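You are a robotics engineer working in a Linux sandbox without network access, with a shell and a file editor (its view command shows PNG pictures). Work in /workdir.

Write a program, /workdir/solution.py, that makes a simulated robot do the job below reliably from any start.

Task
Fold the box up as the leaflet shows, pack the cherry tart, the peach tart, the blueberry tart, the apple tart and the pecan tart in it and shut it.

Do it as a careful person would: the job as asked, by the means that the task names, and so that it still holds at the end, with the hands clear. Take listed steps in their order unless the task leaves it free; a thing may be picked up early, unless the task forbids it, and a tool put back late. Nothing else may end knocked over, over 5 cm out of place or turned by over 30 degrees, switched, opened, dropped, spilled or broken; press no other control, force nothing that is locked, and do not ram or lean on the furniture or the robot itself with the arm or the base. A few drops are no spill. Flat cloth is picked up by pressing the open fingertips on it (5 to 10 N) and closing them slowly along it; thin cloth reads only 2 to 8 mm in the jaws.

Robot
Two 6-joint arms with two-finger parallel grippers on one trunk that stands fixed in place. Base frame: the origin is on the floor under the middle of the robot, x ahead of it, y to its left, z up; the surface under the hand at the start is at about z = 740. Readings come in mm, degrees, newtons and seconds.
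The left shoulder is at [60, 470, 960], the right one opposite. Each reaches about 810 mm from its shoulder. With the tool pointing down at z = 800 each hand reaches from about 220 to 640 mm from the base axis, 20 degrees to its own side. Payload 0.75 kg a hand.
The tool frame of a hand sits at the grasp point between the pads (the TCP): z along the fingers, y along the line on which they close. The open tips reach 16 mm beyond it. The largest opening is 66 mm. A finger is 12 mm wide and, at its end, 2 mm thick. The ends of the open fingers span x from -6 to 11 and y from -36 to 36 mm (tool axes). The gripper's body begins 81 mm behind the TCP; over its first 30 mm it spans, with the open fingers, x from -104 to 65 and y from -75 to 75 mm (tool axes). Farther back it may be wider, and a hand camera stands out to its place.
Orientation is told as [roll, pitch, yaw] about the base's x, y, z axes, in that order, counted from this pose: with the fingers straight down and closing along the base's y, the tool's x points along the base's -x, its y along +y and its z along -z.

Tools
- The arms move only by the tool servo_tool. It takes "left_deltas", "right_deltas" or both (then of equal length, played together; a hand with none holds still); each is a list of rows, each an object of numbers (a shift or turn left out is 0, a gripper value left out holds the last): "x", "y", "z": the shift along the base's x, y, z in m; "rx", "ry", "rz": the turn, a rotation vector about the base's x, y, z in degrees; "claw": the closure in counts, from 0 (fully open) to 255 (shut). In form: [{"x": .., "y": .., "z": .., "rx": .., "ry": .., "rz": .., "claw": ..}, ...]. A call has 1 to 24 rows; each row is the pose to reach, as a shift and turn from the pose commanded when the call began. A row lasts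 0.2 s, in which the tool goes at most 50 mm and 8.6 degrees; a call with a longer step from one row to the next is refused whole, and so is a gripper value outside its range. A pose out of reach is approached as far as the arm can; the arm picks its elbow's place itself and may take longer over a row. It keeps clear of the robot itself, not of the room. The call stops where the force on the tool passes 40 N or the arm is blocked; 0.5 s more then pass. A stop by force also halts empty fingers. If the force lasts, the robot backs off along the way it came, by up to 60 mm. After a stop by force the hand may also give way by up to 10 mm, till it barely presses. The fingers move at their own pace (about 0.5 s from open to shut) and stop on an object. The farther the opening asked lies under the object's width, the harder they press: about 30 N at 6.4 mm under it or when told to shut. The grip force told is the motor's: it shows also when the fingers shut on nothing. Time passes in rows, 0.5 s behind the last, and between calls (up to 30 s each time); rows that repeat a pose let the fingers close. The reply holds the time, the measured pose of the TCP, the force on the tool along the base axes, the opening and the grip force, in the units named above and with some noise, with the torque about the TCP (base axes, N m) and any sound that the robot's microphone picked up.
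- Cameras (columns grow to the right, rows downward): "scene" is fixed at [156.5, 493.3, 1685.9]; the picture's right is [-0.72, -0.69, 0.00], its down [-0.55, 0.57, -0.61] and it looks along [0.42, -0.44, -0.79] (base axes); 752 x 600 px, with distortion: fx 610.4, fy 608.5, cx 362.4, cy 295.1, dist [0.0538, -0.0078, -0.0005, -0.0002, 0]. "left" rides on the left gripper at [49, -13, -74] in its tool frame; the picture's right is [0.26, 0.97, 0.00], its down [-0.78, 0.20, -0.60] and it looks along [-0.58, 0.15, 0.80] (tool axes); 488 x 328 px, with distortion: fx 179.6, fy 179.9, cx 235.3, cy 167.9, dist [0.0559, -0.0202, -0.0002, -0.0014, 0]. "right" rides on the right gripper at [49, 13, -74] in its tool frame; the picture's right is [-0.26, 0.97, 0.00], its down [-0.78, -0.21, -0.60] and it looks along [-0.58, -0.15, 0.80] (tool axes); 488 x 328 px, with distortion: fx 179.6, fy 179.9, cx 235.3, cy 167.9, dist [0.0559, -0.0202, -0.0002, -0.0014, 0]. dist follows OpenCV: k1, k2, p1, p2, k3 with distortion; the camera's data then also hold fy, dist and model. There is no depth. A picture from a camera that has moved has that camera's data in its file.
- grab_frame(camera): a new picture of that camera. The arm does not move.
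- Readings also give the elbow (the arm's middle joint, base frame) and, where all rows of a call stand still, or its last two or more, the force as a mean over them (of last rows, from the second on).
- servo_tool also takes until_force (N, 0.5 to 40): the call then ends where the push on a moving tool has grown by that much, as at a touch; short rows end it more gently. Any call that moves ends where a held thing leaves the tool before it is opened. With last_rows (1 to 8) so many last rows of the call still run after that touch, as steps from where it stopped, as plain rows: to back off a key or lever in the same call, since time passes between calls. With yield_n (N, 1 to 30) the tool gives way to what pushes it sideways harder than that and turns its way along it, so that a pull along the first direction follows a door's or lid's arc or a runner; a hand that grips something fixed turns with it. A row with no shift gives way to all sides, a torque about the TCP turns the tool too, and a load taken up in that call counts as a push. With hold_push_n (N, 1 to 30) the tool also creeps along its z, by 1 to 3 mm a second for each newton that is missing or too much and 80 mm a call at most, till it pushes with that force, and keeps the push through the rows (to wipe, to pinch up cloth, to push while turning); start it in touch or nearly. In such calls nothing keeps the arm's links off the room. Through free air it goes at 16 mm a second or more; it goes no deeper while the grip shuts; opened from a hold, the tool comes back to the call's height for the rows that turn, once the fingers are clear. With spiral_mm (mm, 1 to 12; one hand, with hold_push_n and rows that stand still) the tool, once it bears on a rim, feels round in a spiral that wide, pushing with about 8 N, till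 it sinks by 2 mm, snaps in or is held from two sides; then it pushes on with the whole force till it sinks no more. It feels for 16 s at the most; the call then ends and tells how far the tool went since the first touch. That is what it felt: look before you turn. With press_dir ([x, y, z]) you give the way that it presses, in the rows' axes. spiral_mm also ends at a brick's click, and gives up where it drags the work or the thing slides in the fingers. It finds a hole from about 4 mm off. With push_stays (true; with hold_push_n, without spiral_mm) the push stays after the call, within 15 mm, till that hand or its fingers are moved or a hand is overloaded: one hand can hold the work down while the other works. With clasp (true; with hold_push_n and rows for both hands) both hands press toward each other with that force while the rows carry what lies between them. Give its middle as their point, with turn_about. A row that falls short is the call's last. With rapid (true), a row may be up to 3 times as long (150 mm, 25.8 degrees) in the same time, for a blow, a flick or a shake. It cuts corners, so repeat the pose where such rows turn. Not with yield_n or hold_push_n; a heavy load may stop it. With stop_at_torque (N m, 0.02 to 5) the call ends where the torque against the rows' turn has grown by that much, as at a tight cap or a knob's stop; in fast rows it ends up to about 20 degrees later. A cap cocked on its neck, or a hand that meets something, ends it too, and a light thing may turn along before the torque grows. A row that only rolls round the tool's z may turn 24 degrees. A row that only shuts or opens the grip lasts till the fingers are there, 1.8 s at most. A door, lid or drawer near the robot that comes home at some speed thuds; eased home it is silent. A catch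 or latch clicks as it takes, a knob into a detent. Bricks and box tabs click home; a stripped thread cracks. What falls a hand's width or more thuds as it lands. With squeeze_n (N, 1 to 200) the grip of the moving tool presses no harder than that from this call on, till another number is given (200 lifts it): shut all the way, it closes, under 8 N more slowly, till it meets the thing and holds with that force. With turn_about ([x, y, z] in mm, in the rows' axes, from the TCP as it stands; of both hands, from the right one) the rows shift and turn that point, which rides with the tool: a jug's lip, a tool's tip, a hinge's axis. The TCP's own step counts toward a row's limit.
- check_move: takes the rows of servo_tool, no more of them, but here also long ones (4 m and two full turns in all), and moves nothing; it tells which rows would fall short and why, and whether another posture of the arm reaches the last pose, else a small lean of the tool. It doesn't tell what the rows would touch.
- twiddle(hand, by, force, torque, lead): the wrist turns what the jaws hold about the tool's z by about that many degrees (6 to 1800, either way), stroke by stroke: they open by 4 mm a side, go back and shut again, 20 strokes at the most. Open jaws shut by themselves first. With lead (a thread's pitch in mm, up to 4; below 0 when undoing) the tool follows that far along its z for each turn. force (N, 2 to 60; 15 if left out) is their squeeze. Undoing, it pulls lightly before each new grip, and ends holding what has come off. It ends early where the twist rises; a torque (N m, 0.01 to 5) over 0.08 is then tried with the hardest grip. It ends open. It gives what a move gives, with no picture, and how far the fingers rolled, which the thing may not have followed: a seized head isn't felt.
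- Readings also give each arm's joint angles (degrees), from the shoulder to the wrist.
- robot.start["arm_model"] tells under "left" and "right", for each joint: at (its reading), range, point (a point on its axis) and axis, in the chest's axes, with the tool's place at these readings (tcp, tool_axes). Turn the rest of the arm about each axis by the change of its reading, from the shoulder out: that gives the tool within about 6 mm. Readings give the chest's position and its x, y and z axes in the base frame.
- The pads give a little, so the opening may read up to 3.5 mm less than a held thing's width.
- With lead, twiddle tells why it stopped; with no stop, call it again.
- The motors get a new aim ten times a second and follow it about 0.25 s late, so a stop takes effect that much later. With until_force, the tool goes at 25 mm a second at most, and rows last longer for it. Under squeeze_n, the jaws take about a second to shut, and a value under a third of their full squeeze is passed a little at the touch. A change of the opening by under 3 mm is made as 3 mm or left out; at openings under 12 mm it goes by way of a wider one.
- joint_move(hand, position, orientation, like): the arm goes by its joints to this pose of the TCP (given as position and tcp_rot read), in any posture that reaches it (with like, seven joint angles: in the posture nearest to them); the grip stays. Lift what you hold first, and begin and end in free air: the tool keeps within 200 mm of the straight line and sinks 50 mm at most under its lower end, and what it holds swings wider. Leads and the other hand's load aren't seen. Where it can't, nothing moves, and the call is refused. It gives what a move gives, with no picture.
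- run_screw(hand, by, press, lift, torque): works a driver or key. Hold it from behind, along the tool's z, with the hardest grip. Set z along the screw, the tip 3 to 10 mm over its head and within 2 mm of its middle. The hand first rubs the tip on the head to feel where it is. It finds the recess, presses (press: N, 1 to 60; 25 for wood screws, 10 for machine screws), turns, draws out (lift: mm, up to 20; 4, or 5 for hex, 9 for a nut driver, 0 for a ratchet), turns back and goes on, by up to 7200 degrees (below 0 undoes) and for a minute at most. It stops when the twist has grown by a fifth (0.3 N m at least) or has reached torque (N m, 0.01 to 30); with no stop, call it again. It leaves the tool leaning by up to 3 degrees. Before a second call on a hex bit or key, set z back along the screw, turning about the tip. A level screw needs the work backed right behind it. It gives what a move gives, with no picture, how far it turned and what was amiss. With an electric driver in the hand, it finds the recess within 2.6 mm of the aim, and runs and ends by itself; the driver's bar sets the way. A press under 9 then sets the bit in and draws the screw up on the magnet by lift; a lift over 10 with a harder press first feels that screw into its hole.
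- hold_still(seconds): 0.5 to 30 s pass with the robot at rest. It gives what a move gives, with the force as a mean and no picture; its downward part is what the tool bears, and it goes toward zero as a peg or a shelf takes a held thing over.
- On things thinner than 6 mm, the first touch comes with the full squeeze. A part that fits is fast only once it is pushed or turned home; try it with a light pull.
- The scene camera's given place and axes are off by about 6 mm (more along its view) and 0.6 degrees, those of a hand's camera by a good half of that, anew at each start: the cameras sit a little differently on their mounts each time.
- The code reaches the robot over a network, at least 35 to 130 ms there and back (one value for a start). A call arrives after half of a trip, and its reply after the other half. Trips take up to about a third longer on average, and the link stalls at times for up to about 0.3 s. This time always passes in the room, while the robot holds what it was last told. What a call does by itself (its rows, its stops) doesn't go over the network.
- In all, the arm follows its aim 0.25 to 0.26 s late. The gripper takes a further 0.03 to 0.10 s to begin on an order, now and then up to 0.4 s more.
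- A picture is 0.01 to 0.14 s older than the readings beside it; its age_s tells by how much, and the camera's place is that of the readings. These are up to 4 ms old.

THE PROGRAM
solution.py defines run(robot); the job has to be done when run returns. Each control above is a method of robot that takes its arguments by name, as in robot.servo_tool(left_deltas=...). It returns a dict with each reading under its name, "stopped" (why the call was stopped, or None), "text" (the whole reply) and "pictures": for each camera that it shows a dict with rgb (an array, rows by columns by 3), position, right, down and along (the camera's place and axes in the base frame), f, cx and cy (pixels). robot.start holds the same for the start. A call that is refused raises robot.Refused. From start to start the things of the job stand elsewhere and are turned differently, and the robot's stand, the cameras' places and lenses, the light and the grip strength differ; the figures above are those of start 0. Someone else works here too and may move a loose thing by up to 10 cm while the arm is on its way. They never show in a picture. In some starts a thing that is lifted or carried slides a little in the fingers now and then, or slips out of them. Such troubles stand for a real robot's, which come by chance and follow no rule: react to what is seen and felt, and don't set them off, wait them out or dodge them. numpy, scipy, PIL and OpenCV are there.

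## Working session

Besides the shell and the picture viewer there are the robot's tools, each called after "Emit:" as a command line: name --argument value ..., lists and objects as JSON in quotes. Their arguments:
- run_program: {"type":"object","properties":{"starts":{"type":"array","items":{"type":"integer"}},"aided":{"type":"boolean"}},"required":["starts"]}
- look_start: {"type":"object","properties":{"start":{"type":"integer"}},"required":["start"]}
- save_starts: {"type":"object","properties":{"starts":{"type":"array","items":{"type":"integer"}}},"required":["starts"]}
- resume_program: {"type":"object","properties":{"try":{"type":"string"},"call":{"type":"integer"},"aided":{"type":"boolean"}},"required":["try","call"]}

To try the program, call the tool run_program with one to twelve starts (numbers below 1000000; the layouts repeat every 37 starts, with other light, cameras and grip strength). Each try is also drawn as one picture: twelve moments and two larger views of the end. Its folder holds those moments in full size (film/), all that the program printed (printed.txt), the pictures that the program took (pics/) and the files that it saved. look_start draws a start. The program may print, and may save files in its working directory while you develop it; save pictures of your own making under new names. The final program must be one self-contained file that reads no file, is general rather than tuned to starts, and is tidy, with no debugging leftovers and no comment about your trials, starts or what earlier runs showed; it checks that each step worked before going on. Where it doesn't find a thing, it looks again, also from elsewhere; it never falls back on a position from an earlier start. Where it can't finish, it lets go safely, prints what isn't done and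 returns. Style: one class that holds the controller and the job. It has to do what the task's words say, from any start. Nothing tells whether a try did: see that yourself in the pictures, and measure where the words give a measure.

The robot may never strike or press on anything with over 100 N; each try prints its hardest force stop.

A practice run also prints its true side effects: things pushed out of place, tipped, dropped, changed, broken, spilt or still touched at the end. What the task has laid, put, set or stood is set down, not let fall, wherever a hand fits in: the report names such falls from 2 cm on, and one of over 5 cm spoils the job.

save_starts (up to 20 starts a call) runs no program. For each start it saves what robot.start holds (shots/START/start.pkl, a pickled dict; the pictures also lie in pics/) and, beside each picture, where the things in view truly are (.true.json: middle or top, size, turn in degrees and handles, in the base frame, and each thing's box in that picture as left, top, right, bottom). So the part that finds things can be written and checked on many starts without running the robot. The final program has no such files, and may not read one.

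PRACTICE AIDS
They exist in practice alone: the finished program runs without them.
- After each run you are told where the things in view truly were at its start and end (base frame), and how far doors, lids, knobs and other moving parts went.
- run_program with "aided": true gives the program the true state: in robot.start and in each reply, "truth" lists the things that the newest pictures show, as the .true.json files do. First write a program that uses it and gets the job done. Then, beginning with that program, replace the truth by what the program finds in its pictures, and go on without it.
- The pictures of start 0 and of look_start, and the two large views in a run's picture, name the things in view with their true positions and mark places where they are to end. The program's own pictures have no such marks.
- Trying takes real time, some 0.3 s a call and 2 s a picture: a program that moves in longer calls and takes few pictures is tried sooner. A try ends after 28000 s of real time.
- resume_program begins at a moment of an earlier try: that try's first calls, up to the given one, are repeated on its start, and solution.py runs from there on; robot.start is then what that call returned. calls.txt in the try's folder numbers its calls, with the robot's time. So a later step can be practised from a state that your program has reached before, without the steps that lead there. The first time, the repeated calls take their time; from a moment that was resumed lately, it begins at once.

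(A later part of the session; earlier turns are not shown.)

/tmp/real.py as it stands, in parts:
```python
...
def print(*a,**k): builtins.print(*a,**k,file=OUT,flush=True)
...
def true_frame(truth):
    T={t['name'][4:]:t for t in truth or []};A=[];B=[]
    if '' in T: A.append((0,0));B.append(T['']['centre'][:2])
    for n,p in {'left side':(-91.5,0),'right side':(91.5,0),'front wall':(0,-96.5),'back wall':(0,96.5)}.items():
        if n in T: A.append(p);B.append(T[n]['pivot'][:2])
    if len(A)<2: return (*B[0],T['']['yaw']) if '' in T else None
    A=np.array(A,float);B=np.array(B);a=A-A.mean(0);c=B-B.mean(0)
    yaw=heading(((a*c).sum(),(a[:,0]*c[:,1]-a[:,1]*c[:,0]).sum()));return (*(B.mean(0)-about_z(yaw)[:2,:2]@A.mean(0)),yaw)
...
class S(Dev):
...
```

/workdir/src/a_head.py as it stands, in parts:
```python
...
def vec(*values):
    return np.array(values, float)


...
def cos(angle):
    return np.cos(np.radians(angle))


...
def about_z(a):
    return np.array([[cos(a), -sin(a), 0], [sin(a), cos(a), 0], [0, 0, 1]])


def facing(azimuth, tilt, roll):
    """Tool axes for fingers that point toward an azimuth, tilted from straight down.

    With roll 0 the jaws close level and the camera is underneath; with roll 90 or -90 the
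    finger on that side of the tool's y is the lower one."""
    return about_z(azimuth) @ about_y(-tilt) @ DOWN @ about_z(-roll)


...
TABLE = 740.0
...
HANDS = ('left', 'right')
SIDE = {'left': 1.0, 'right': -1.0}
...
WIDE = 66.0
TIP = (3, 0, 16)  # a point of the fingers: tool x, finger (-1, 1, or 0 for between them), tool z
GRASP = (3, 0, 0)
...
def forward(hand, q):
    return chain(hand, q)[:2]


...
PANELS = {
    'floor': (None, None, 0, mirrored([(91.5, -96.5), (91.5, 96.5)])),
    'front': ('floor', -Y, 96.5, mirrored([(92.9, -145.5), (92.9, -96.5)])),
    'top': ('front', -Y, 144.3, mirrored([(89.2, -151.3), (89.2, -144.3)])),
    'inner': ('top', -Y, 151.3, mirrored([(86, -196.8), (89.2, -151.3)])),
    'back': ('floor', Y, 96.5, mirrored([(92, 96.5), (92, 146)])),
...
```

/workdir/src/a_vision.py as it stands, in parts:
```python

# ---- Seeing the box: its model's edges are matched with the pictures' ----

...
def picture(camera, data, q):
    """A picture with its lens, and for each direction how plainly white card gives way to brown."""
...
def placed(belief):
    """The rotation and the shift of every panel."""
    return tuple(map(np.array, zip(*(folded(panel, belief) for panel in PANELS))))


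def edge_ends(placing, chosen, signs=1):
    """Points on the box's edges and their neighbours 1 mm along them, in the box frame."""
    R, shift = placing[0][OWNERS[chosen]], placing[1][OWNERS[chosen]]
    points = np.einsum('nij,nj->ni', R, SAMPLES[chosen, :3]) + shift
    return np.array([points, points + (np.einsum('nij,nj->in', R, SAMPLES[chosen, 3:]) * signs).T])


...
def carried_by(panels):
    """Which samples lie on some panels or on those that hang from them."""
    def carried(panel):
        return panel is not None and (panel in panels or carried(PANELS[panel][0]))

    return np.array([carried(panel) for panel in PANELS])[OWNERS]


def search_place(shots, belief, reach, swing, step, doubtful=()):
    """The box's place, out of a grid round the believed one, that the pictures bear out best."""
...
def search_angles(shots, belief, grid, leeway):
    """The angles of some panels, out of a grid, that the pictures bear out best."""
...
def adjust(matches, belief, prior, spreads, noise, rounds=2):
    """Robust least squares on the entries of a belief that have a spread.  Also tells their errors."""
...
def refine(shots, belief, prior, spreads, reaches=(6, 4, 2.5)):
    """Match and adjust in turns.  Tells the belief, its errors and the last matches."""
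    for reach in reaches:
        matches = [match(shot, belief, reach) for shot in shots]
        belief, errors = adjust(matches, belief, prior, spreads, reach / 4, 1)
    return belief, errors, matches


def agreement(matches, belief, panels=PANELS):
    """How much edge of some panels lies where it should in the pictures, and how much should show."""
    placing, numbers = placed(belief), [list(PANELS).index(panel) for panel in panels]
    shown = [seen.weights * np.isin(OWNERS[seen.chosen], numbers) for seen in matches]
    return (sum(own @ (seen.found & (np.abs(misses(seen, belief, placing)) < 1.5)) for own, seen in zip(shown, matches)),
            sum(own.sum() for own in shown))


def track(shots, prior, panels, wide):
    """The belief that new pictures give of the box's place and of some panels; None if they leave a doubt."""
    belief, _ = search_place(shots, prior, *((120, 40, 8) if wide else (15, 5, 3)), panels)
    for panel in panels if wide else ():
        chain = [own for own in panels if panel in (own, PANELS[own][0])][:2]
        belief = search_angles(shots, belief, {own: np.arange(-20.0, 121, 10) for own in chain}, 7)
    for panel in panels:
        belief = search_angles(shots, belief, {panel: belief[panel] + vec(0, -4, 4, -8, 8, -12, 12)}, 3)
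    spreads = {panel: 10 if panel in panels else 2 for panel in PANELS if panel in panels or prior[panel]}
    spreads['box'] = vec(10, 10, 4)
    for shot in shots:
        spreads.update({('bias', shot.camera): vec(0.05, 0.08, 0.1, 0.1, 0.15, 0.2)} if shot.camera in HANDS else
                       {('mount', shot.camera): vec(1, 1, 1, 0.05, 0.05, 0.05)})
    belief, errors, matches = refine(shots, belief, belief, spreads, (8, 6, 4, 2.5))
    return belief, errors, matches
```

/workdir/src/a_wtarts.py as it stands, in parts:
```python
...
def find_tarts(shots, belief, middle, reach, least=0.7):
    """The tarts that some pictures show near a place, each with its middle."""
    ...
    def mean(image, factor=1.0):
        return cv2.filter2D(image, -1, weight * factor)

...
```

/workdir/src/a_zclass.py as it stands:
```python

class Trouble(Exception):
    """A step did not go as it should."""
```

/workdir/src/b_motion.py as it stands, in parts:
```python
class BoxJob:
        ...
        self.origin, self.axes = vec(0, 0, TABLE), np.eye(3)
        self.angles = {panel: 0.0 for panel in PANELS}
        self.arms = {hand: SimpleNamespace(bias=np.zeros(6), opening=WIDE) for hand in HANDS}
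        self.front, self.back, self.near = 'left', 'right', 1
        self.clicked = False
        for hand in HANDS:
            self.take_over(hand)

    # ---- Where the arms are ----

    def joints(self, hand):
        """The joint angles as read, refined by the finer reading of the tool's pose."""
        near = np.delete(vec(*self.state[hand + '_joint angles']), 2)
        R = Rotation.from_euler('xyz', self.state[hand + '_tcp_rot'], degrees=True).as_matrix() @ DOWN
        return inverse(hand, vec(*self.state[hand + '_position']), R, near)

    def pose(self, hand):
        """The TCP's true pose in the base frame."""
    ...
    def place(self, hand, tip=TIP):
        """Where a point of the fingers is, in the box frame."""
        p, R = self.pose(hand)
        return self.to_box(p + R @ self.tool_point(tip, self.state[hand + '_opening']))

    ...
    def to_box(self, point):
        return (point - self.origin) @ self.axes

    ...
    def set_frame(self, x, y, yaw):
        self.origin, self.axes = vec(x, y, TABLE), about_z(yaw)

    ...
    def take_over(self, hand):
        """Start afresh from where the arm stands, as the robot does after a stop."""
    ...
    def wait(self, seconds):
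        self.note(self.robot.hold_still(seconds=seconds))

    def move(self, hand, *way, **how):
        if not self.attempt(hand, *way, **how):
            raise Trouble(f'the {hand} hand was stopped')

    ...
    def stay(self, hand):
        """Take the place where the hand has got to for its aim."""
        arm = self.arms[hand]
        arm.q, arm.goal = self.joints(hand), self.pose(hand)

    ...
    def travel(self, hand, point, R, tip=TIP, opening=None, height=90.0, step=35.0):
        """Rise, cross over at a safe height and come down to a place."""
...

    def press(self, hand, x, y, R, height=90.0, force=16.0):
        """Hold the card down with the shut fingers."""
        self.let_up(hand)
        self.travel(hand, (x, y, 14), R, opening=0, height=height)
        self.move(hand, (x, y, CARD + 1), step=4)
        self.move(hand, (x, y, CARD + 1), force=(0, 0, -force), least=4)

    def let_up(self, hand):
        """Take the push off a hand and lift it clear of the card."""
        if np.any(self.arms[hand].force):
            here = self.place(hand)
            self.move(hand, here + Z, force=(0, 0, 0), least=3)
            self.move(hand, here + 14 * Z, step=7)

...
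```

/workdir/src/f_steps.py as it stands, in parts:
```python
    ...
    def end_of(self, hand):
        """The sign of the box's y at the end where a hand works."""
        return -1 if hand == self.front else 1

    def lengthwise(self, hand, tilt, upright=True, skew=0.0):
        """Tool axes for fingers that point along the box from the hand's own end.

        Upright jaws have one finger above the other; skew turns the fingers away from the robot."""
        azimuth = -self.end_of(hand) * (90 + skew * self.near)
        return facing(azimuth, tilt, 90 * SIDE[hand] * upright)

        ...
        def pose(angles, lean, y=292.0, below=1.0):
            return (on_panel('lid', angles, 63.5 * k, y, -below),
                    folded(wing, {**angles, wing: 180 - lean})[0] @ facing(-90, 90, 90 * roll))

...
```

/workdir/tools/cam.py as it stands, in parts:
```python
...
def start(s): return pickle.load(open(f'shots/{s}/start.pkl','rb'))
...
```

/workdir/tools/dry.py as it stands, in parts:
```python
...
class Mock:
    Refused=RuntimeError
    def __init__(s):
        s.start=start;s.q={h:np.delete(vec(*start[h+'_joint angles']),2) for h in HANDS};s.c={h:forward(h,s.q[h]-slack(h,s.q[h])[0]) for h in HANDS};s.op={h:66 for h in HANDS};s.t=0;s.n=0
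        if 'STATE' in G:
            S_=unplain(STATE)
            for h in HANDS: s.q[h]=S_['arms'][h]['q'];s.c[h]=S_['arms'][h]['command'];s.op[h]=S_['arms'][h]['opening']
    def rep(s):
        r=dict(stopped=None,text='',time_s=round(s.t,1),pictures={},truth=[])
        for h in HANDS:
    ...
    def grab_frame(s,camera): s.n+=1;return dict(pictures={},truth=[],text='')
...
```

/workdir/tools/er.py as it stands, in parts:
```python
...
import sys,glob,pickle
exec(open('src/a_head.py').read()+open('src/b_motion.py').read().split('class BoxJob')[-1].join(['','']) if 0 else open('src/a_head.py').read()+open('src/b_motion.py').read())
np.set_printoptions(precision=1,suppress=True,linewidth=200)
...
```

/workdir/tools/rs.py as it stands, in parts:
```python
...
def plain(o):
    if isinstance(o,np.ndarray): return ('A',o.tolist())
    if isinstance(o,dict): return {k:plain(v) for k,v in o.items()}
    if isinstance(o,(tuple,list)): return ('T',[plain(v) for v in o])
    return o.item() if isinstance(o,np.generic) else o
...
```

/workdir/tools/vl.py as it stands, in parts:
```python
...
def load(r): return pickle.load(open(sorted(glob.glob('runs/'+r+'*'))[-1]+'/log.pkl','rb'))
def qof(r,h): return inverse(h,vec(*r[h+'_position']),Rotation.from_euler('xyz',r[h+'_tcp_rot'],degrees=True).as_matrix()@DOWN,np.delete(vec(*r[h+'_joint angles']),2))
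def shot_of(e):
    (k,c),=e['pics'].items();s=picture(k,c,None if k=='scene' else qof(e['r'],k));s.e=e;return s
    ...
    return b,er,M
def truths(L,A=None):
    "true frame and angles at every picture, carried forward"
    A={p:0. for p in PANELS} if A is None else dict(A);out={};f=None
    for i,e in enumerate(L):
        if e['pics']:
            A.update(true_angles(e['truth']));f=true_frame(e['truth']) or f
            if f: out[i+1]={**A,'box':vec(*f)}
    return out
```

```bash
cd /workdir; cp -r src /tmp/src_before_integration; mkdir -p old; cp -r src old/src1
python3 - <<'EOF'
import re
def sub(f,a,b,n=1):
    s=open(f).read();assert a in s,(f,a);open(f,'w').write(s.replace(a,b) if n==0 else s.replace(a,b,n))
sub('src/a_head.py','''

class Trouble(Exception):
    """A step did not go as it should."""

''','')
for f in ('src/b_motion.py','src/f_steps.py'): sub(f,'Trouble','RuntimeError',0)
sub('src/a_vision.py','''    return belief, errors, matches
''','''    return belief, errors, matches
''')
s=open('src/a_vision.py').read();s=s[:s.index('def track(')]
s+='''def track(shots, prior, panels, wide):
    """What new pictures tell of the box's place and of some panels, and the share of its edges that agree."""
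    belief, _ = search_place(shots, prior, *((120, 40, 8) if wide else (15, 5, 3)), panels)
    for panel in panels if wide else ():
        linked = [other for other in panels if panel in (other, PANELS[other][0])][:2]
        belief = search_angles(shots, belief, {other: np.arange(-20.0, 121, 10) for other in linked}, 7)
    for panel in panels:
        belief = search_angles(shots, belief, {panel: belief[panel] + vec(0, -4, 4, -8, 8, -12, 12)}, 3)
    spreads = {panel: 10 if panel in panels else 2 for panel in PANELS if panel in panels or prior[panel]}
    spreads['box'] = vec(10, 10, 4)
    for shot in shots:
        spreads.update({('bias', shot.camera): vec(0.05, 0.08, 0.1, 0.1, 0.15, 0.2)} if shot.camera in HANDS else
                       {('mount', shot.camera): vec(1, 1, 1, 0.05, 0.05, 0.05)})
    belief, errors, matches = refine(shots, belief, belief, spreads, (8, 6, 4, 2.5))
    good, shown = agreement(matches, belief)
    shares = [good / max(shown, 50) * (errors['box'].max() < 4)]
    if panels:
        good, shown = agreement(matches, belief, panels)
        shares.append(good / max(shown, 15) + 0.1)
    return belief, min(shares)


def calibrate(shots, nominal, central):
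    """Fit the flat blank, the arms' errors and the cameras' mounts to pictures from many places.

    Also tells how many of the pictures disagree with the result."""
    prior, _ = max((search_place([shot], nominal, 225, 180, 15) for shot in central), key=lambda found: found[1])
    matches = []
    for shot in shots:
        belief, _ = search_place([shot], prior, 60, 12, 8)
        spreads = {'box': vec(30, 30, 10), ('mount', shot.camera): vec(5, 5, 5, 1, 1, 1)}
        if shot.camera in HANDS:
            spreads['bias', shot.camera] = vec(1, 1, 1, 1, 1, 6)
        belief, _, seen = refine([shot], belief, belief, spreads, (10, 7, 5, 3, 2.5))
        good, shown = agreement(seen, belief)
        matches += seen * bool(good > max(60, 0.7 * shown))
    if not matches:
        return prior, len(shots)
    spreads = {'box': vec(30, 30, 10), ('mount', 'scene'): vec(8, 8, 8, 1, 1, 1)}
    for hand in HANDS:
        spreads['bias', hand], spreads['mount', hand] = vec(0.6, 0.6, 0.8, 1.5, 1.5, 6), vec(2.5, 2.5, 4, 0.4, 0.4, 0.4)
    belief = prior
    for noise in (20, 5, 1.5):
        belief, _ = adjust(matches, belief, prior, spreads, noise, 1)
    belief, _, matches = refine(shots, belief, prior, spreads, (4, 2.5))
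    return belief, sum(good < 0.6 * shown - 20 for good, shown in (agreement([seen], belief) for seen in matches))
'''
open('src/a_vision.py','w').write(s)
open('src/a_zclass.py','w').write('''

# Views for a left hand, mirrored for the right: x and y looked at, azimuth, tilt, roll, distance.
TART_VIEWS = ((330, 450, 0, 5, 0, 320), (480, 450, 0, 12, 0, 320))
BOX_VIEWS = ((370, 170, 0, 5, 0, 320), (400, 120, -90, 35, 0, 170), (340, 150, -90, 50, 90, 150),
             (470, 160, -90, 10, 90, 100), (430, 170, -45, 20, -30, 130))
SLOTS = vec((0, 0), (-39, -50), (39, -50), (-39, 50), (39, 50))
HELD = (3, 0, 13)  # where a tart's middle is between the fingers


class BoxJob:
    """The controller and the job."""

    def __init__(self, robot):
        self.robot = robot
        self.state = robot.start
        self.set_frame(0, 0, 0)
        self.angles = {panel: 0.0 for panel in PANELS}
        self.arms = {hand: SimpleNamespace(bias=np.zeros(6), opening=WIDE) for hand in HANDS}
        self.front, self.back, self.near = 'left', 'right', 1
        self.calibration, self.tarts, self.packed = {}, {}, {}
        self.clicked = self.seated = False
        for hand in HANDS:
            self.take_over(hand)
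''')
s=open('src/b_motion.py').read();s=s[s.index("\n    # ---- Where the arms are"):]
s=s.replace("""        self.origin, self.axes = vec(x, y, TABLE), about_z(yaw)""","""        self.box, self.origin, self.axes = vec(x, y, yaw), vec(x, y, TABLE), about_z(yaw)""")
s=s.replace("""        self.travel(hand, (x, y, 14), R, opening=0, height=height)
""","""        self.approach(hand, (x, y, 14), R, opening=0, height=height)
""")
s=s.replace('''    def press(self''','''    def approach(self, hand, point, R, tip=TIP, opening=None, height=90.0):
        """Come down to a place at the box, with a last look at the box from above that place."""
        above = vec(*point[:2], height)
        self.travel(hand, above, R, tip, opening, height)
        if height > 50 and not self.glance(hand):
            self.inspect(hand)
            self.travel(hand, above, R, tip, opening, height)
        self.move(hand, [above, point], R, tip)

    def press(self''')
open('src/b_motion.py','w').write(s)
EOF
cat > src/d_look.py <<'EOF'

    # ---- Looking ----

    def belief(self):
        return {**self.calibration, **self.angles, 'box': self.box}

    def shoot(self, camera):
        data = self.robot.grab_frame(camera=camera)['pictures'][camera]
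        return picture(camera, data, self.joints(camera) if camera in HANDS else None)

    def nominal(self):
        """The cameras' mounts as the robot gives them."""
        belief = {**self.angles, 'box': vec(400, 0, 180)}
        for camera in (*HANDS, 'scene'):
            data = self.robot.grab_frame(camera=camera)['pictures'][camera]
            p, R = forward(camera, self.joints(camera)) if camera in HANDS else (np.zeros(3), np.eye(3))
            belief['axes', camera] = R.T @ Rotation.from_matrix(vec(data['right'], data['down'], data['along']).T).as_matrix()
            belief['mount', camera] = vec(*(data['position'] - p) @ R, 0, 0, 0)
            belief['bias', camera] = np.zeros(6)
        return belief

    def view(self, x, y, azimuth, tilt, roll, distance):
        """Take a picture with each hand, from places that mirror each other."""
        for hand, side in SIDE.items():
            R = facing(azimuth * side, tilt, roll * side)
            point = self.to_box(vec(x, y * side, TABLE) - distance * R[:, 2])
            self.travel(hand, point, self.axes.T @ R, GRASP, WIDE, height=point[2])
        self.wait(0.5)
        return [self.shoot(hand) for hand in HANDS]

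    def survey(self):
        """Find the flat blank and the tarts, and learn from the blank how arms and cameras truly stand."""
        nominal = self.nominal()
        sides = [shot for view in TART_VIEWS for shot in self.view(*view)] + [self.shoot('scene')]
        shots = [shot for view in BOX_VIEWS for shot in self.view(*view)] + [self.shoot('scene')]
        belief, misfits = calibrate(shots, nominal, shots[:2] + shots[-1:])
        self.expect(misfits < 2, 'the pictures of the blank do not agree')
        self.calibration = {key: belief[key] for key in belief if key not in PANELS and key != 'box'}
        self.set_frame(*belief['box'])
        for hand in HANDS:
            self.arms[hand].bias = belief['bias', hand]
            self.stay(hand)
        self.near = 1 if cos(self.box[2]) < 0 else -1
        self.front, self.back = HANDS[::self.near]
        self.spot_tarts(sides)

    def glance(self, hand, *panels):
        """Find the box and the angles of some panels from where a hand stands.  Tells if they were plain."""
        shots = [self.shoot(hand), self.shoot('scene')]
        belief, share = track(shots, self.belief(), panels, False)
        if share < 0.8:
            other, other_share = track(shots, self.belief(), panels, True)
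            if other_share > share + 0.05:
                belief, share = other, other_share
        if share > 0.65:
            self.set_frame(*belief['box'])
            self.angles = {panel: belief[panel] for panel in PANELS}
        return share > 0.65

    def headroom(self):
        """A height at which the fingers pass over all of the box."""
        return max(edge_ends(placed(self.angles), slice(None))[0, :, 2].max() + 45, 130)

    def inspect(self, hand, *panels):
        """Look at the box from above, and from other places while a doubt remains."""
        end, height = self.end_of(hand), self.headroom()
        x, y, z = edge_ends(placed(self.angles), carried_by(panels or ['floor']))[0].mean(0)
        self.let_up(hand)
        for tilt, skew, shift in ((25, 0, 0), (12, 30, 0), (45, 15, 50)):
            R = self.lengthwise(hand, tilt, upright=False, skew=skew)
            spot = vec(np.clip(x, -50, 50), y, z) - R[:, 2] * (height - z) / cos(tilt)
            self.travel(hand, (spot[0], end * max(end * spot[1], 90 + shift), height), R, opening=WIDE, height=height)
            if self.glance(hand, *panels):
                return
        raise RuntimeError('the box cannot be made out')

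    def look(self, hand, *panels):
        if not self.glance(hand, *panels):
            self.inspect(hand, *panels)

    def spot_tarts(self, shots):
        """Note the tarts that some pictures show on either side of the table, outside the box."""
        found = {}
        for hand, side in SIDE.items():
            own = [shot for shot in shots if shot.camera in (hand, 'scene')]
            for name, middle in find_tarts(own, self.belief(), vec(500, 430 * side, TABLE + 20), 280).items():
                if np.abs(self.to_box(middle)[:2]).max() > 95:
                    found.setdefault(name, middle)
        self.tarts = found

    def expect(self, condition, complaint):
        if not condition:
            raise RuntimeError(complaint)
EOF
python3 - <<'EOF'
import pickle,numpy as np,sys
exec(open('/workdir/tools/vl.py').read())
for n in (0,4,8,16,23):
    s=pickle.load(open(f'shots/{n}/start.pkl','rb'))
    print(n,[ ((vec(*s['pictures'][h]['position'])-forward(h,qof(s,h))[0])@forward(h,qof(s,h))[1]).round(1) for h in HANDS], list(s['pictures']))
EOF
```

```text
0 [array([ 47.4, -12.4, -74.4]), array([ 48.3,  13. , -73.7])] ['scene', 'right', 'left']
4 [array([ 47.6, -12. , -74.4]), array([ 48.8,  12.8, -73.3])] ['scene', 'right', 'left']
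8 [array([ 47.3, -12.8, -74.3]), array([ 48.7,  13.1, -73.7])] ['scene', 'right', 'left']
16 [array([ 46.7, -13. , -74.8]), array([ 48.6,  13.1, -73.4])] ['scene', 'right', 'left']
23 [array([ 49.5, -14.4, -74.5]), array([ 48. ,  12.6, -73.6])] ['scene', 'right', 'left']Traceback (most recent call last):
  File "<stdin>", line 4, in <module>
  File "<stdin>", line 3, in sub
AssertionError: ('src/a_head.py', '\n\nclass Trouble(Exception):\n    """A step did not go as it should."""\n\n')
```

```bash
cd /workdir; python3 - <<'EOF'
import re
def sub(f,a,b,n=1):
    s=open(f).read();assert a in s,(f,a);open(f,'w').write(s.replace(a,b) if n==0 else s.replace(a,b,n))
s=open('src/a_head.py').read();open('src/a_head.py','w').write(s[:s.index('class Trouble')].rstrip()+'\n')
for f in ('src/b_motion.py','src/f_steps.py'): sub(f,'Trouble','RuntimeError',0)
s=open('src/a_vision.py').read();s=s[:s.index('def track(')]
s+='''def track(shots, prior, panels, wide):
    """What new pictures tell of the box's place and of some panels, and the share of its edges that agree."""
    belief, _ = search_place(shots, prior, *((120, 40, 8) if wide else (15, 5, 3)), panels)
    for panel in panels if wide else ():
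        linked = [other for other in panels if panel in (other, PANELS[other][0])][:2]
        belief = search_angles(shots, belief, {other: np.arange(-20.0, 121, 10) for other in linked}, 7)
    for panel in panels:
        belief = search_angles(shots, belief, {panel: belief[panel] + vec(0, -4, 4, -8, 8, -12, 12)}, 3)
    spreads = {panel: 10 if panel in panels else 2 for panel in PANELS if panel in panels or prior[panel]}
    spreads['box'] = vec(10, 10, 4)
    for shot in shots:
        spreads.update({('bias', shot.camera): vec(0.05, 0.08, 0.1, 0.1, 0.15, 0.2)} if shot.camera in HANDS else
                       {('mount', shot.camera): vec(1, 1, 1, 0.05, 0.05, 0.05)})
    belief, errors, matches = refine(shots, belief, belief, spreads, (8, 6, 4, 2.5))
    good, shown = agreement(matches, belief)
    shares = [good / max(shown, 50) * (errors['box'].max() < 4)]
    if panels:
        good, shown = agreement(matches, belief, panels)
        shares.append(good / max(shown, 15) + 0.1)
    return belief, min(shares)


def calibrate(shots, nominal, central):
    """Fit the flat blank, the arms' errors and the cameras' mounts to pictures from many places.

    Also tells how many of the pictures disagree with the result."""
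    prior, _ = max((search_place([shot], nominal, 225, 180, 15) for shot in central), key=lambda found: found[1])
    matches = []
    for shot in shots:
        belief, _ = search_place([shot], prior, 60, 12, 8)
        spreads = {'box': vec(30, 30, 10), ('mount', shot.camera): vec(5, 5, 5, 1, 1, 1)}
        if shot.camera in HANDS:
            spreads['bias', shot.camera] = vec(1, 1, 1, 1, 1, 6)
        belief, _, seen = refine([shot], belief, belief, spreads, (10, 7, 5, 3, 2.5))
        good, shown = agreement(seen, belief)
        if good > max(60, 0.7 * shown):
            matches += seen
    if not matches:
        return prior, len(shots)
    spreads = {'box': vec(30, 30, 10), ('mount', 'scene'): vec(8, 8, 8, 1, 1, 1)}
    for hand in HANDS:
        spreads['bias', hand], spreads['mount', hand] = vec(0.6, 0.6, 0.8, 1.5, 1.5, 6), vec(2.5, 2.5, 4, 0.4, 0.4, 0.4)
    belief = prior
    for noise in (20, 5, 1.5):
        belief, _ = adjust(matches, belief, prior, spreads, noise, 1)
    belief, _, matches = refine(shots, belief, prior, spreads, (4, 2.5))
    return belief, sum(good < 0.6 * shown - 20 for good, shown in (agreement([seen], belief) for seen in matches))
'''
open('src/a_vision.py','w').write(s)
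open('src/a_zclass.py','w').write('''

# Views for a left hand, mirrored for the right: x and y looked at, azimuth, tilt, roll, distance.
TART_VIEWS = ((330, 450, 0, 5, 0, 320), (480, 450, 0, 12, 0, 320))
BOX_VIEWS = ((370, 170, 0, 5, 0, 320), (400, 120, -90, 35, 0, 170), (340, 150, -90, 50, 90, 150),
             (470, 160, -90, 10, 90, 100), (430, 170, -45, 20, -30, 130))
SLOTS = vec((0, 0), (-39, -50), (39, -50), (-39, 50), (39, 50))
HELD = (3, 0, 13)  # where a tart's middle is between the fingers


class BoxJob:
    """The controller and the job."""

    def __init__(self, robot):
        self.robot = robot
        self.state = robot.start
        self.set_frame(0, 0, 0)
        self.angles = {panel: 0.0 for panel in PANELS}
        self.arms = {hand: SimpleNamespace(bias=np.zeros(6), opening=WIDE) for hand in HANDS}
        self.front, self.back, self.near = 'left', 'right', 1
        self.calibration, self.tarts, self.packed = self.given_mounts(), {}, {}
        self.clicked = False
        for hand in HANDS:
            self.take_over(hand)
''')
s=open('src/b_motion.py').read();s=s[s.index("\n    # ---- Where the arms are"):]
s=s.replace("""        self.origin, self.axes = vec(x, y, TABLE), about_z(yaw)""","""        self.box, self.origin, self.axes = vec(x, y, yaw), vec(x, y, TABLE), about_z(yaw)""")
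s=s.replace("""        self.travel(hand, (x, y, 14), R, opening=0, height=height)
""","""        self.approach(hand, (x, y, 14), R, opening=0, height=height)
""")
s=s.replace('''    def press(self''','''    def approach(self, hand, point, R, tip=TIP, opening=None, height=90.0):
        """Come down to a place at the box, with a last look at the box from above that place."""
        above = vec(*point[:2], height)
        self.travel(hand, above, R, tip, opening, height)
        if height > 50 and not self.glance(hand):
            self.inspect(hand)
            self.travel(hand, above, R, tip, opening, height)
        self.move(hand, [above, point], R, tip)

    def press(self''')
open('src/b_motion.py','w').write(s)
s=open('src/d_look.py').read()
a,b=s.index('    def nominal'),s.index('    def view')
s=s[:a]+'''    def given_mounts(self):
        """How the cameras are mounted by the robot's own account."""
        mounts = {('bias', hand): np.zeros(6) for hand in HANDS}
        for camera, data in self.state['pictures'].items():
            p, R = self.pose(camera) if camera in HANDS else (np.zeros(3), np.eye(3))
            axes = Rotation.from_matrix(vec(data['right'], data['down'], data['along']).T).as_matrix()
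            mounts['axes', camera], mounts['mount', camera] = R.T @ axes, vec(*(data['position'] - p) @ R, 0, 0, 0)
        return mounts

'''+s[b:]
s=s.replace("        nominal = self.nominal()\n","").replace("calibrate(shots, nominal, shots[:2] + shots[-1:])","calibrate(shots, {**self.belief(), 'box': vec(400, 0, 180)}, shots[:2] + shots[-1:])")
s=s.replace("{key: belief[key] for key in belief if key not in PANELS and key != 'box'}","{key: belief[key] for key in self.calibration}")
open('src/d_look.py','w').write(s)
EOF
cat > /tmp/t3.py <<'EOF'
exec(open('tools/vl.py').read().replace('def calibrate','def calibrate_old'))
for n in (16,4,8):
    L=load(f'059_start{n}');S=[shot_of(e) for e in L if e['pics']];print([s.camera[0] for s in S])
    sides=S[:5];box=[s for s in S[5:] if s.q is not None]+[S[7]]
    t=time.time();b,bad=calibrate(box,{**nominal(n),'box':vec(400,0,180)},box[:2]+box[-1:]);print(n,bad,b['box'],true_frame([e for e in L if e['pics']][7]['truth']),time.time()-t)
    for h in HANDS: print(b['bias',h],b['mount',h])
    t=time.time()
    for h,side in SIDE.items(): print(find_tarts([s for s in sides if s.camera in (h,'scene')],b,vec(500,430*side,760),280))
    print(time.time()-t)
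EOF
python3 /tmp/t3.py
```

```text
Traceback (most recent call last):
  File "<stdin>", line 4, in <module>
ValueError: substring not found
Traceback (most recent call last):
  File "/tmp/t3.py", line 1, in <module>
    exec(open('tools/vl.py').read().replace('def calibrate','def calibrate_old'))
    ~~~~^^^^^^^^^^^^^^^^^^^^^^^^^^^^^^^^^^^^^^^^^^^^^^^^^^^^^^^^^^^^^^^^^^^^^^^^^
  File "<string>", line 4, in <module>
  File "<string>", line 5, in <module>
NameError: name 'CARD' is not defined
```

```bash
cd /workdir; wc src/*; diff -rq src old/src1; tail -5 old/src1/a_head.py; grep -n "class Trouble" src/* old/src1/*
```

```text
    0     0     0 src/a_head.py
  261  1850 14117 src/a_vision.py
   73   532  3845 src/a_wtarts.py
    6    10    72 src/a_zclass.py
  250  1483 12510 src/b_motion.py
   93   528  4661 src/d_look.py
  377  2372 20049 src/f_steps.py
   62   295  4217 src/z_dev.py
 1122  7070 59471 total
Files src/a_head.py and old/src1/a_head.py differ
Only in src: d_look.py


def on_panel(panel, angles, x, y, z=CARD / 2):
    R, shift = folded(panel, angles)
    return R @ vec(x, y, z) + shift
src/a_zclass.py:3:class Trouble(Exception):
old/src1/a_zclass.py:3:class Trouble(Exception):
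```

```bash
cd /workdir; cp old/src1/a_head.py src/; python3 - <<'EOF'
def sub(f,a,b,n=1):
    s=open(f).read();assert a in s,(f,a);s=s.replace(a,b) if n==0 else s.replace(a,b,n);open(f,'w').write(s)
for f in ('src/b_motion.py','src/f_steps.py'): sub(f,'Trouble','RuntimeError',0)
s=open('src/a_vision.py').read();s=s[:s.index('def track(')]
s+='''def track(shots, prior, panels, wide):
    """What new pictures tell of the box's place and of some panels, and the share of its edges that agree."""
    belief, _ = search_place(shots, prior, *((120, 40, 8) if wide else (15, 5, 3)), panels)
    for panel in panels if wide else ():
        linked = [other for other in panels if panel in (other, PANELS[other][0])][:2]
        belief = search_angles(shots, belief, {other: np.arange(-20.0, 121, 10) for other in linked}, 7)
    for panel in panels:
        belief = search_angles(shots, belief, {panel: belief[panel] + vec(0, -4, 4, -8, 8, -12, 12)}, 3)
    spreads = {panel: 10 if panel in panels else 2 for panel in PANELS if panel in panels or prior[panel]}
    spreads['box'] = vec(10, 10, 4)
    for shot in shots:
        spreads.update({('bias', shot.camera): vec(0.05, 0.08, 0.1, 0.1, 0.15, 0.2)} if shot.camera in HANDS else
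                       {('mount', shot.camera): vec(1, 1, 1, 0.05, 0.05, 0.05)})
    belief, errors, matches = refine(shots, belief, belief, spreads, (8, 6, 4, 2.5))
    good, shown = agreement(matches, belief)
    shares = [good / max(shown, 50) * (errors['box'].max() < 4)]
    if panels:
        good, shown = agreement(matches, belief, panels)
        shares.append(good / max(shown, 15) + 0.1)
    return belief, min(shares)


def calibrate(shots, nominal, central):
    """Fit the flat blank, the arms' errors and the cameras' mounts to pictures from many places.

    Also tells how many of the pictures disagree with the result."""
    prior, _ = max((search_place([shot], nominal, 225, 180, 15) for shot in central), key=lambda found: found[1])
    matches = []
    for shot in shots:
        belief, _ = search_place([shot], prior, 60, 12, 8)
        spreads = {'box': vec(30, 30, 10), ('mount', shot.camera): vec(5, 5, 5, 1, 1, 1)}
        if shot.camera in HANDS:
            spreads['bias', shot.camera] = vec(1, 1, 1, 1, 1, 6)
        belief, _, seen = refine([shot], belief, belief, spreads, (10, 7, 5, 3, 2.5))
        good, shown = agreement(seen, belief)
        if good > max(60, 0.7 * shown):
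            matches += seen
    if not matches:
        return prior, len(shots)
    spreads = {'box': vec(30, 30, 10), ('mount', 'scene'): vec(8, 8, 8, 1, 1, 1)}
    for hand in HANDS:
        spreads['bias', hand], spreads['mount', hand] = vec(0.6, 0.6, 0.8, 1.5, 1.5, 6), vec(2.5, 2.5, 4, 0.4, 0.4, 0.4)
    belief = prior
    for noise in (20, 5, 1.5):
        belief, _ = adjust(matches, belief, prior, spreads, noise, 1)
    belief, _, matches = refine(shots, belief, prior, spreads, (4, 2.5))
    return belief, sum(good < 0.6 * shown - 20 for good, shown in (agreement([seen], belief) for seen in matches))
'''
open('src/a_vision.py','w').write(s)
open('src/a_zclass.py','w').write('''

# Views for a left hand, mirrored for the right: x and y looked at, azimuth, tilt, roll, distance.
TART_VIEWS = ((330, 450, 0, 5, 0, 320), (480, 450, 0, 12, 0, 320))
BOX_VIEWS = ((370, 170, 0, 5, 0, 320), (400, 120, -90, 35, 0, 170), (340, 150, -90, 50, 90, 150),
             (470, 160, -90, 10, 90, 100), (430, 170, -45, 20, -30, 130))
SLOTS = vec((0, 0), (-39, -50), (39, -50), (-39, 50), (39, 50))
HELD = (3, 0, 13)  # where a tart's middle is between the fingers


class BoxJob:
    """The controller and the job."""

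    def __init__(self, robot):
        self.robot = robot
        self.state = robot.start
        self.set_frame(0, 0, 0)
        self.angles = {panel: 0.0 for panel in PANELS}
        self.arms = {hand: SimpleNamespace(bias=np.zeros(6), opening=WIDE) for hand in HANDS}
        self.front, self.back, self.near = 'left', 'right', 1
        self.calibration, self.tarts, self.packed = self.given_mounts(), {}, {}
        self.clicked = False
        for hand in HANDS:
            self.take_over(hand)
''')
s=open('src/b_motion.py').read();s=s[s.index("\n    # ---- Where the arms are"):]
s=s.replace("""        self.origin, self.axes = vec(x, y, TABLE), about_z(yaw)""","""        self.box, self.origin, self.axes = vec(x, y, yaw), vec(x, y, TABLE), about_z(yaw)""")
s=s.replace("""        self.travel(hand, (x, y, 14), R, opening=0, height=height)
""","""        self.approach(hand, (x, y, 14), R, opening=0, height=height)
""")
s=s.replace('''    def press(self''','''    def approach(self, hand, point, R, tip=TIP, opening=None, height=90.0):
        """Come down to a place at the box, with a last look at the box from above that place."""
        above = vec(*point[:2], height)
        self.travel(hand, above, R, tip, opening, height)
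        if height > 50 and not self.glance(hand):
            self.inspect(hand)
            self.travel(hand, above, R, tip, opening, height)
        self.move(hand, [above, point], R, tip)

    def press(self''')
open('src/b_motion.py','w').write(s)
s=open('src/d_look.py').read()
a,b=s.index('    def nominal'),s.index('    def view')
s=s[:a]+'''    def given_mounts(self):
        """How the cameras are mounted by the robot's own account."""
        mounts = {('bias', hand): np.zeros(6) for hand in HANDS}
        for camera, data in self.state['pictures'].items():
            p, R = self.pose(camera) if camera in HANDS else (np.zeros(3), np.eye(3))
            axes = Rotation.from_matrix(vec(data['right'], data['down'], data['along']).T).as_matrix()
            mounts['axes', camera], mounts['mount', camera] = R.T @ axes, vec(*(data['position'] - p) @ R, 0, 0, 0)
        return mounts

'''+s[b:]
s=s.replace("        nominal = self.nominal()\n","").replace("calibrate(shots, nominal, shots[:2] + shots[-1:])","calibrate(shots, {**self.belief(), 'box': vec(400, 0, 180)}, shots[:2] + shots[-1:])")
s=s.replace("{key: belief[key] for key in belief if key not in PANELS and key != 'box'}","{key: belief[key] for key in self.calibration}")
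open('src/d_look.py','w').write(s)
s=open('tools/vl.py').read();s=s[:s.index('def calibrate')]+s[s.index('def truths'):];open('tools/vl.py','w').write(s)
EOF
cat > tools/sub.py <<'EOF'
def sub(f,a,b,n=1):
    f='/workdir/'+f;s=open(f).read();assert a in s,(f,a);s=s.replace(a,b) if n==0 else s.replace(a,b,n);open(f,'w').write(s)
def method(f,name,text):
    "replace a method (or function) by new text"
    import re
    f='/workdir/'+f;s=open(f).read();m=re.search(r'^( *)def '+name+r'\(',s,re.M);ind=m[1]
    e=re.search(r'\n+(?= {0,%d}[^ \n])'%len(ind),s[m.end():]);end=m.end()+e.start() if e else len(s.rstrip())
    s=s[:m.start()]+text.strip('\n')+s[end:];open(f,'w').write(s)
EOF
python3 /tmp/t3.py
```

```text
['l', 'r', 's', 'l', 'r', 'l', 'r', 's', 'l', 'r', 'l', 'r', 's', 'l', 'r', 'l', 'r']
16 0 [348.72  20.36 176.32] (np.float64(348.6666666666667), np.float64(18.333333333333332), np.float64(176.14651954639794)) 7.712096929550171
[-0.07 -0.07 -0.05 -0.07  0.72  5.44] [ 52.88 -13.75 -73.42   0.03   0.11   0.05]
[ 0.47  0.31 -0.61 -0.59 -0.02  7.21] [ 47.04  12.85 -72.02   0.18   0.37   0.3 ]
{'apple': array([506.28, 412.47, 760.  ]), 'pecan': array([468.35, 499.12, 760.  ])}
{'cherry': array([ 598.18, -587.87,  760.  ]), 'blueberry': array([ 532.83, -420.81,  760.  ]), 'peach': array([ 570.37, -502.89,  760.  ])}
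0.7609291076660156
['l', 'r', 's', 'l', 'r', 'l', 'r', 's', 'l', 'r', 'l', 'r', 's', 'l', 'r', 'l', 'r']
4 0 [364.22 -15.47 350.18] (np.float64(361.0), np.float64(-11.666666666666666), np.float64(-9.51096037929061)) 8.231875658035278
[-0.09 -0.08 -0.38  1.63 -0.79  2.65] [ 45.85 -12.74 -66.78   0.44  -0.34  -0.25]
[ 0.31  0.21 -0.2  -1.64 -0.26 -3.3 ] [ 45.43  13.86 -74.95  -0.27   0.48   0.29]
{'apple': array([314.57, 467.65, 760.  ]), 'pecan': array([365.58, 546.63, 760.  ])}
{'cherry': array([ 309.46, -327.26,  760.  ]), 'blueberry': array([ 485.71, -290.9 ,  760.  ]), 'peach': array([ 398.96, -311.83,  760.  ])}
0.7414805889129639
['l', 'r', 's', 'l', 'r', 'l', 'r', 's', 'l', 'r', 'l', 'r', 's', 'l', 'r', 'l', 'r']
8 0 [432.21 177.87 172.35] (np.float64(431.91641713945353), np.float64(174.66792941996977), np.float64(172.25668464823124)) 7.663649797439575
[-0.2  -0.24  0.49  0.06 -0.44 -0.84] [ 46.75 -10.68 -72.18  -0.34   0.28   0.17]
[-0.71  0.02 -0.3   2.64 -0.01  0.58] [ 48.51  15.25 -81.22  -0.24  -0.16  -0.19]
{'pecan': array([485.04, 460.8 , 760.  ]), 'apple': array([578.69, 482.48, 760.  ])}
{'blueberry': array([ 365.52, -305.15,  760.  ]), 'pecan': array([ 542.69, -270.27,  760.  ]), 'peach': array([ 454.17, -287.01,  760.  ])}
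0.7088038921356201
```

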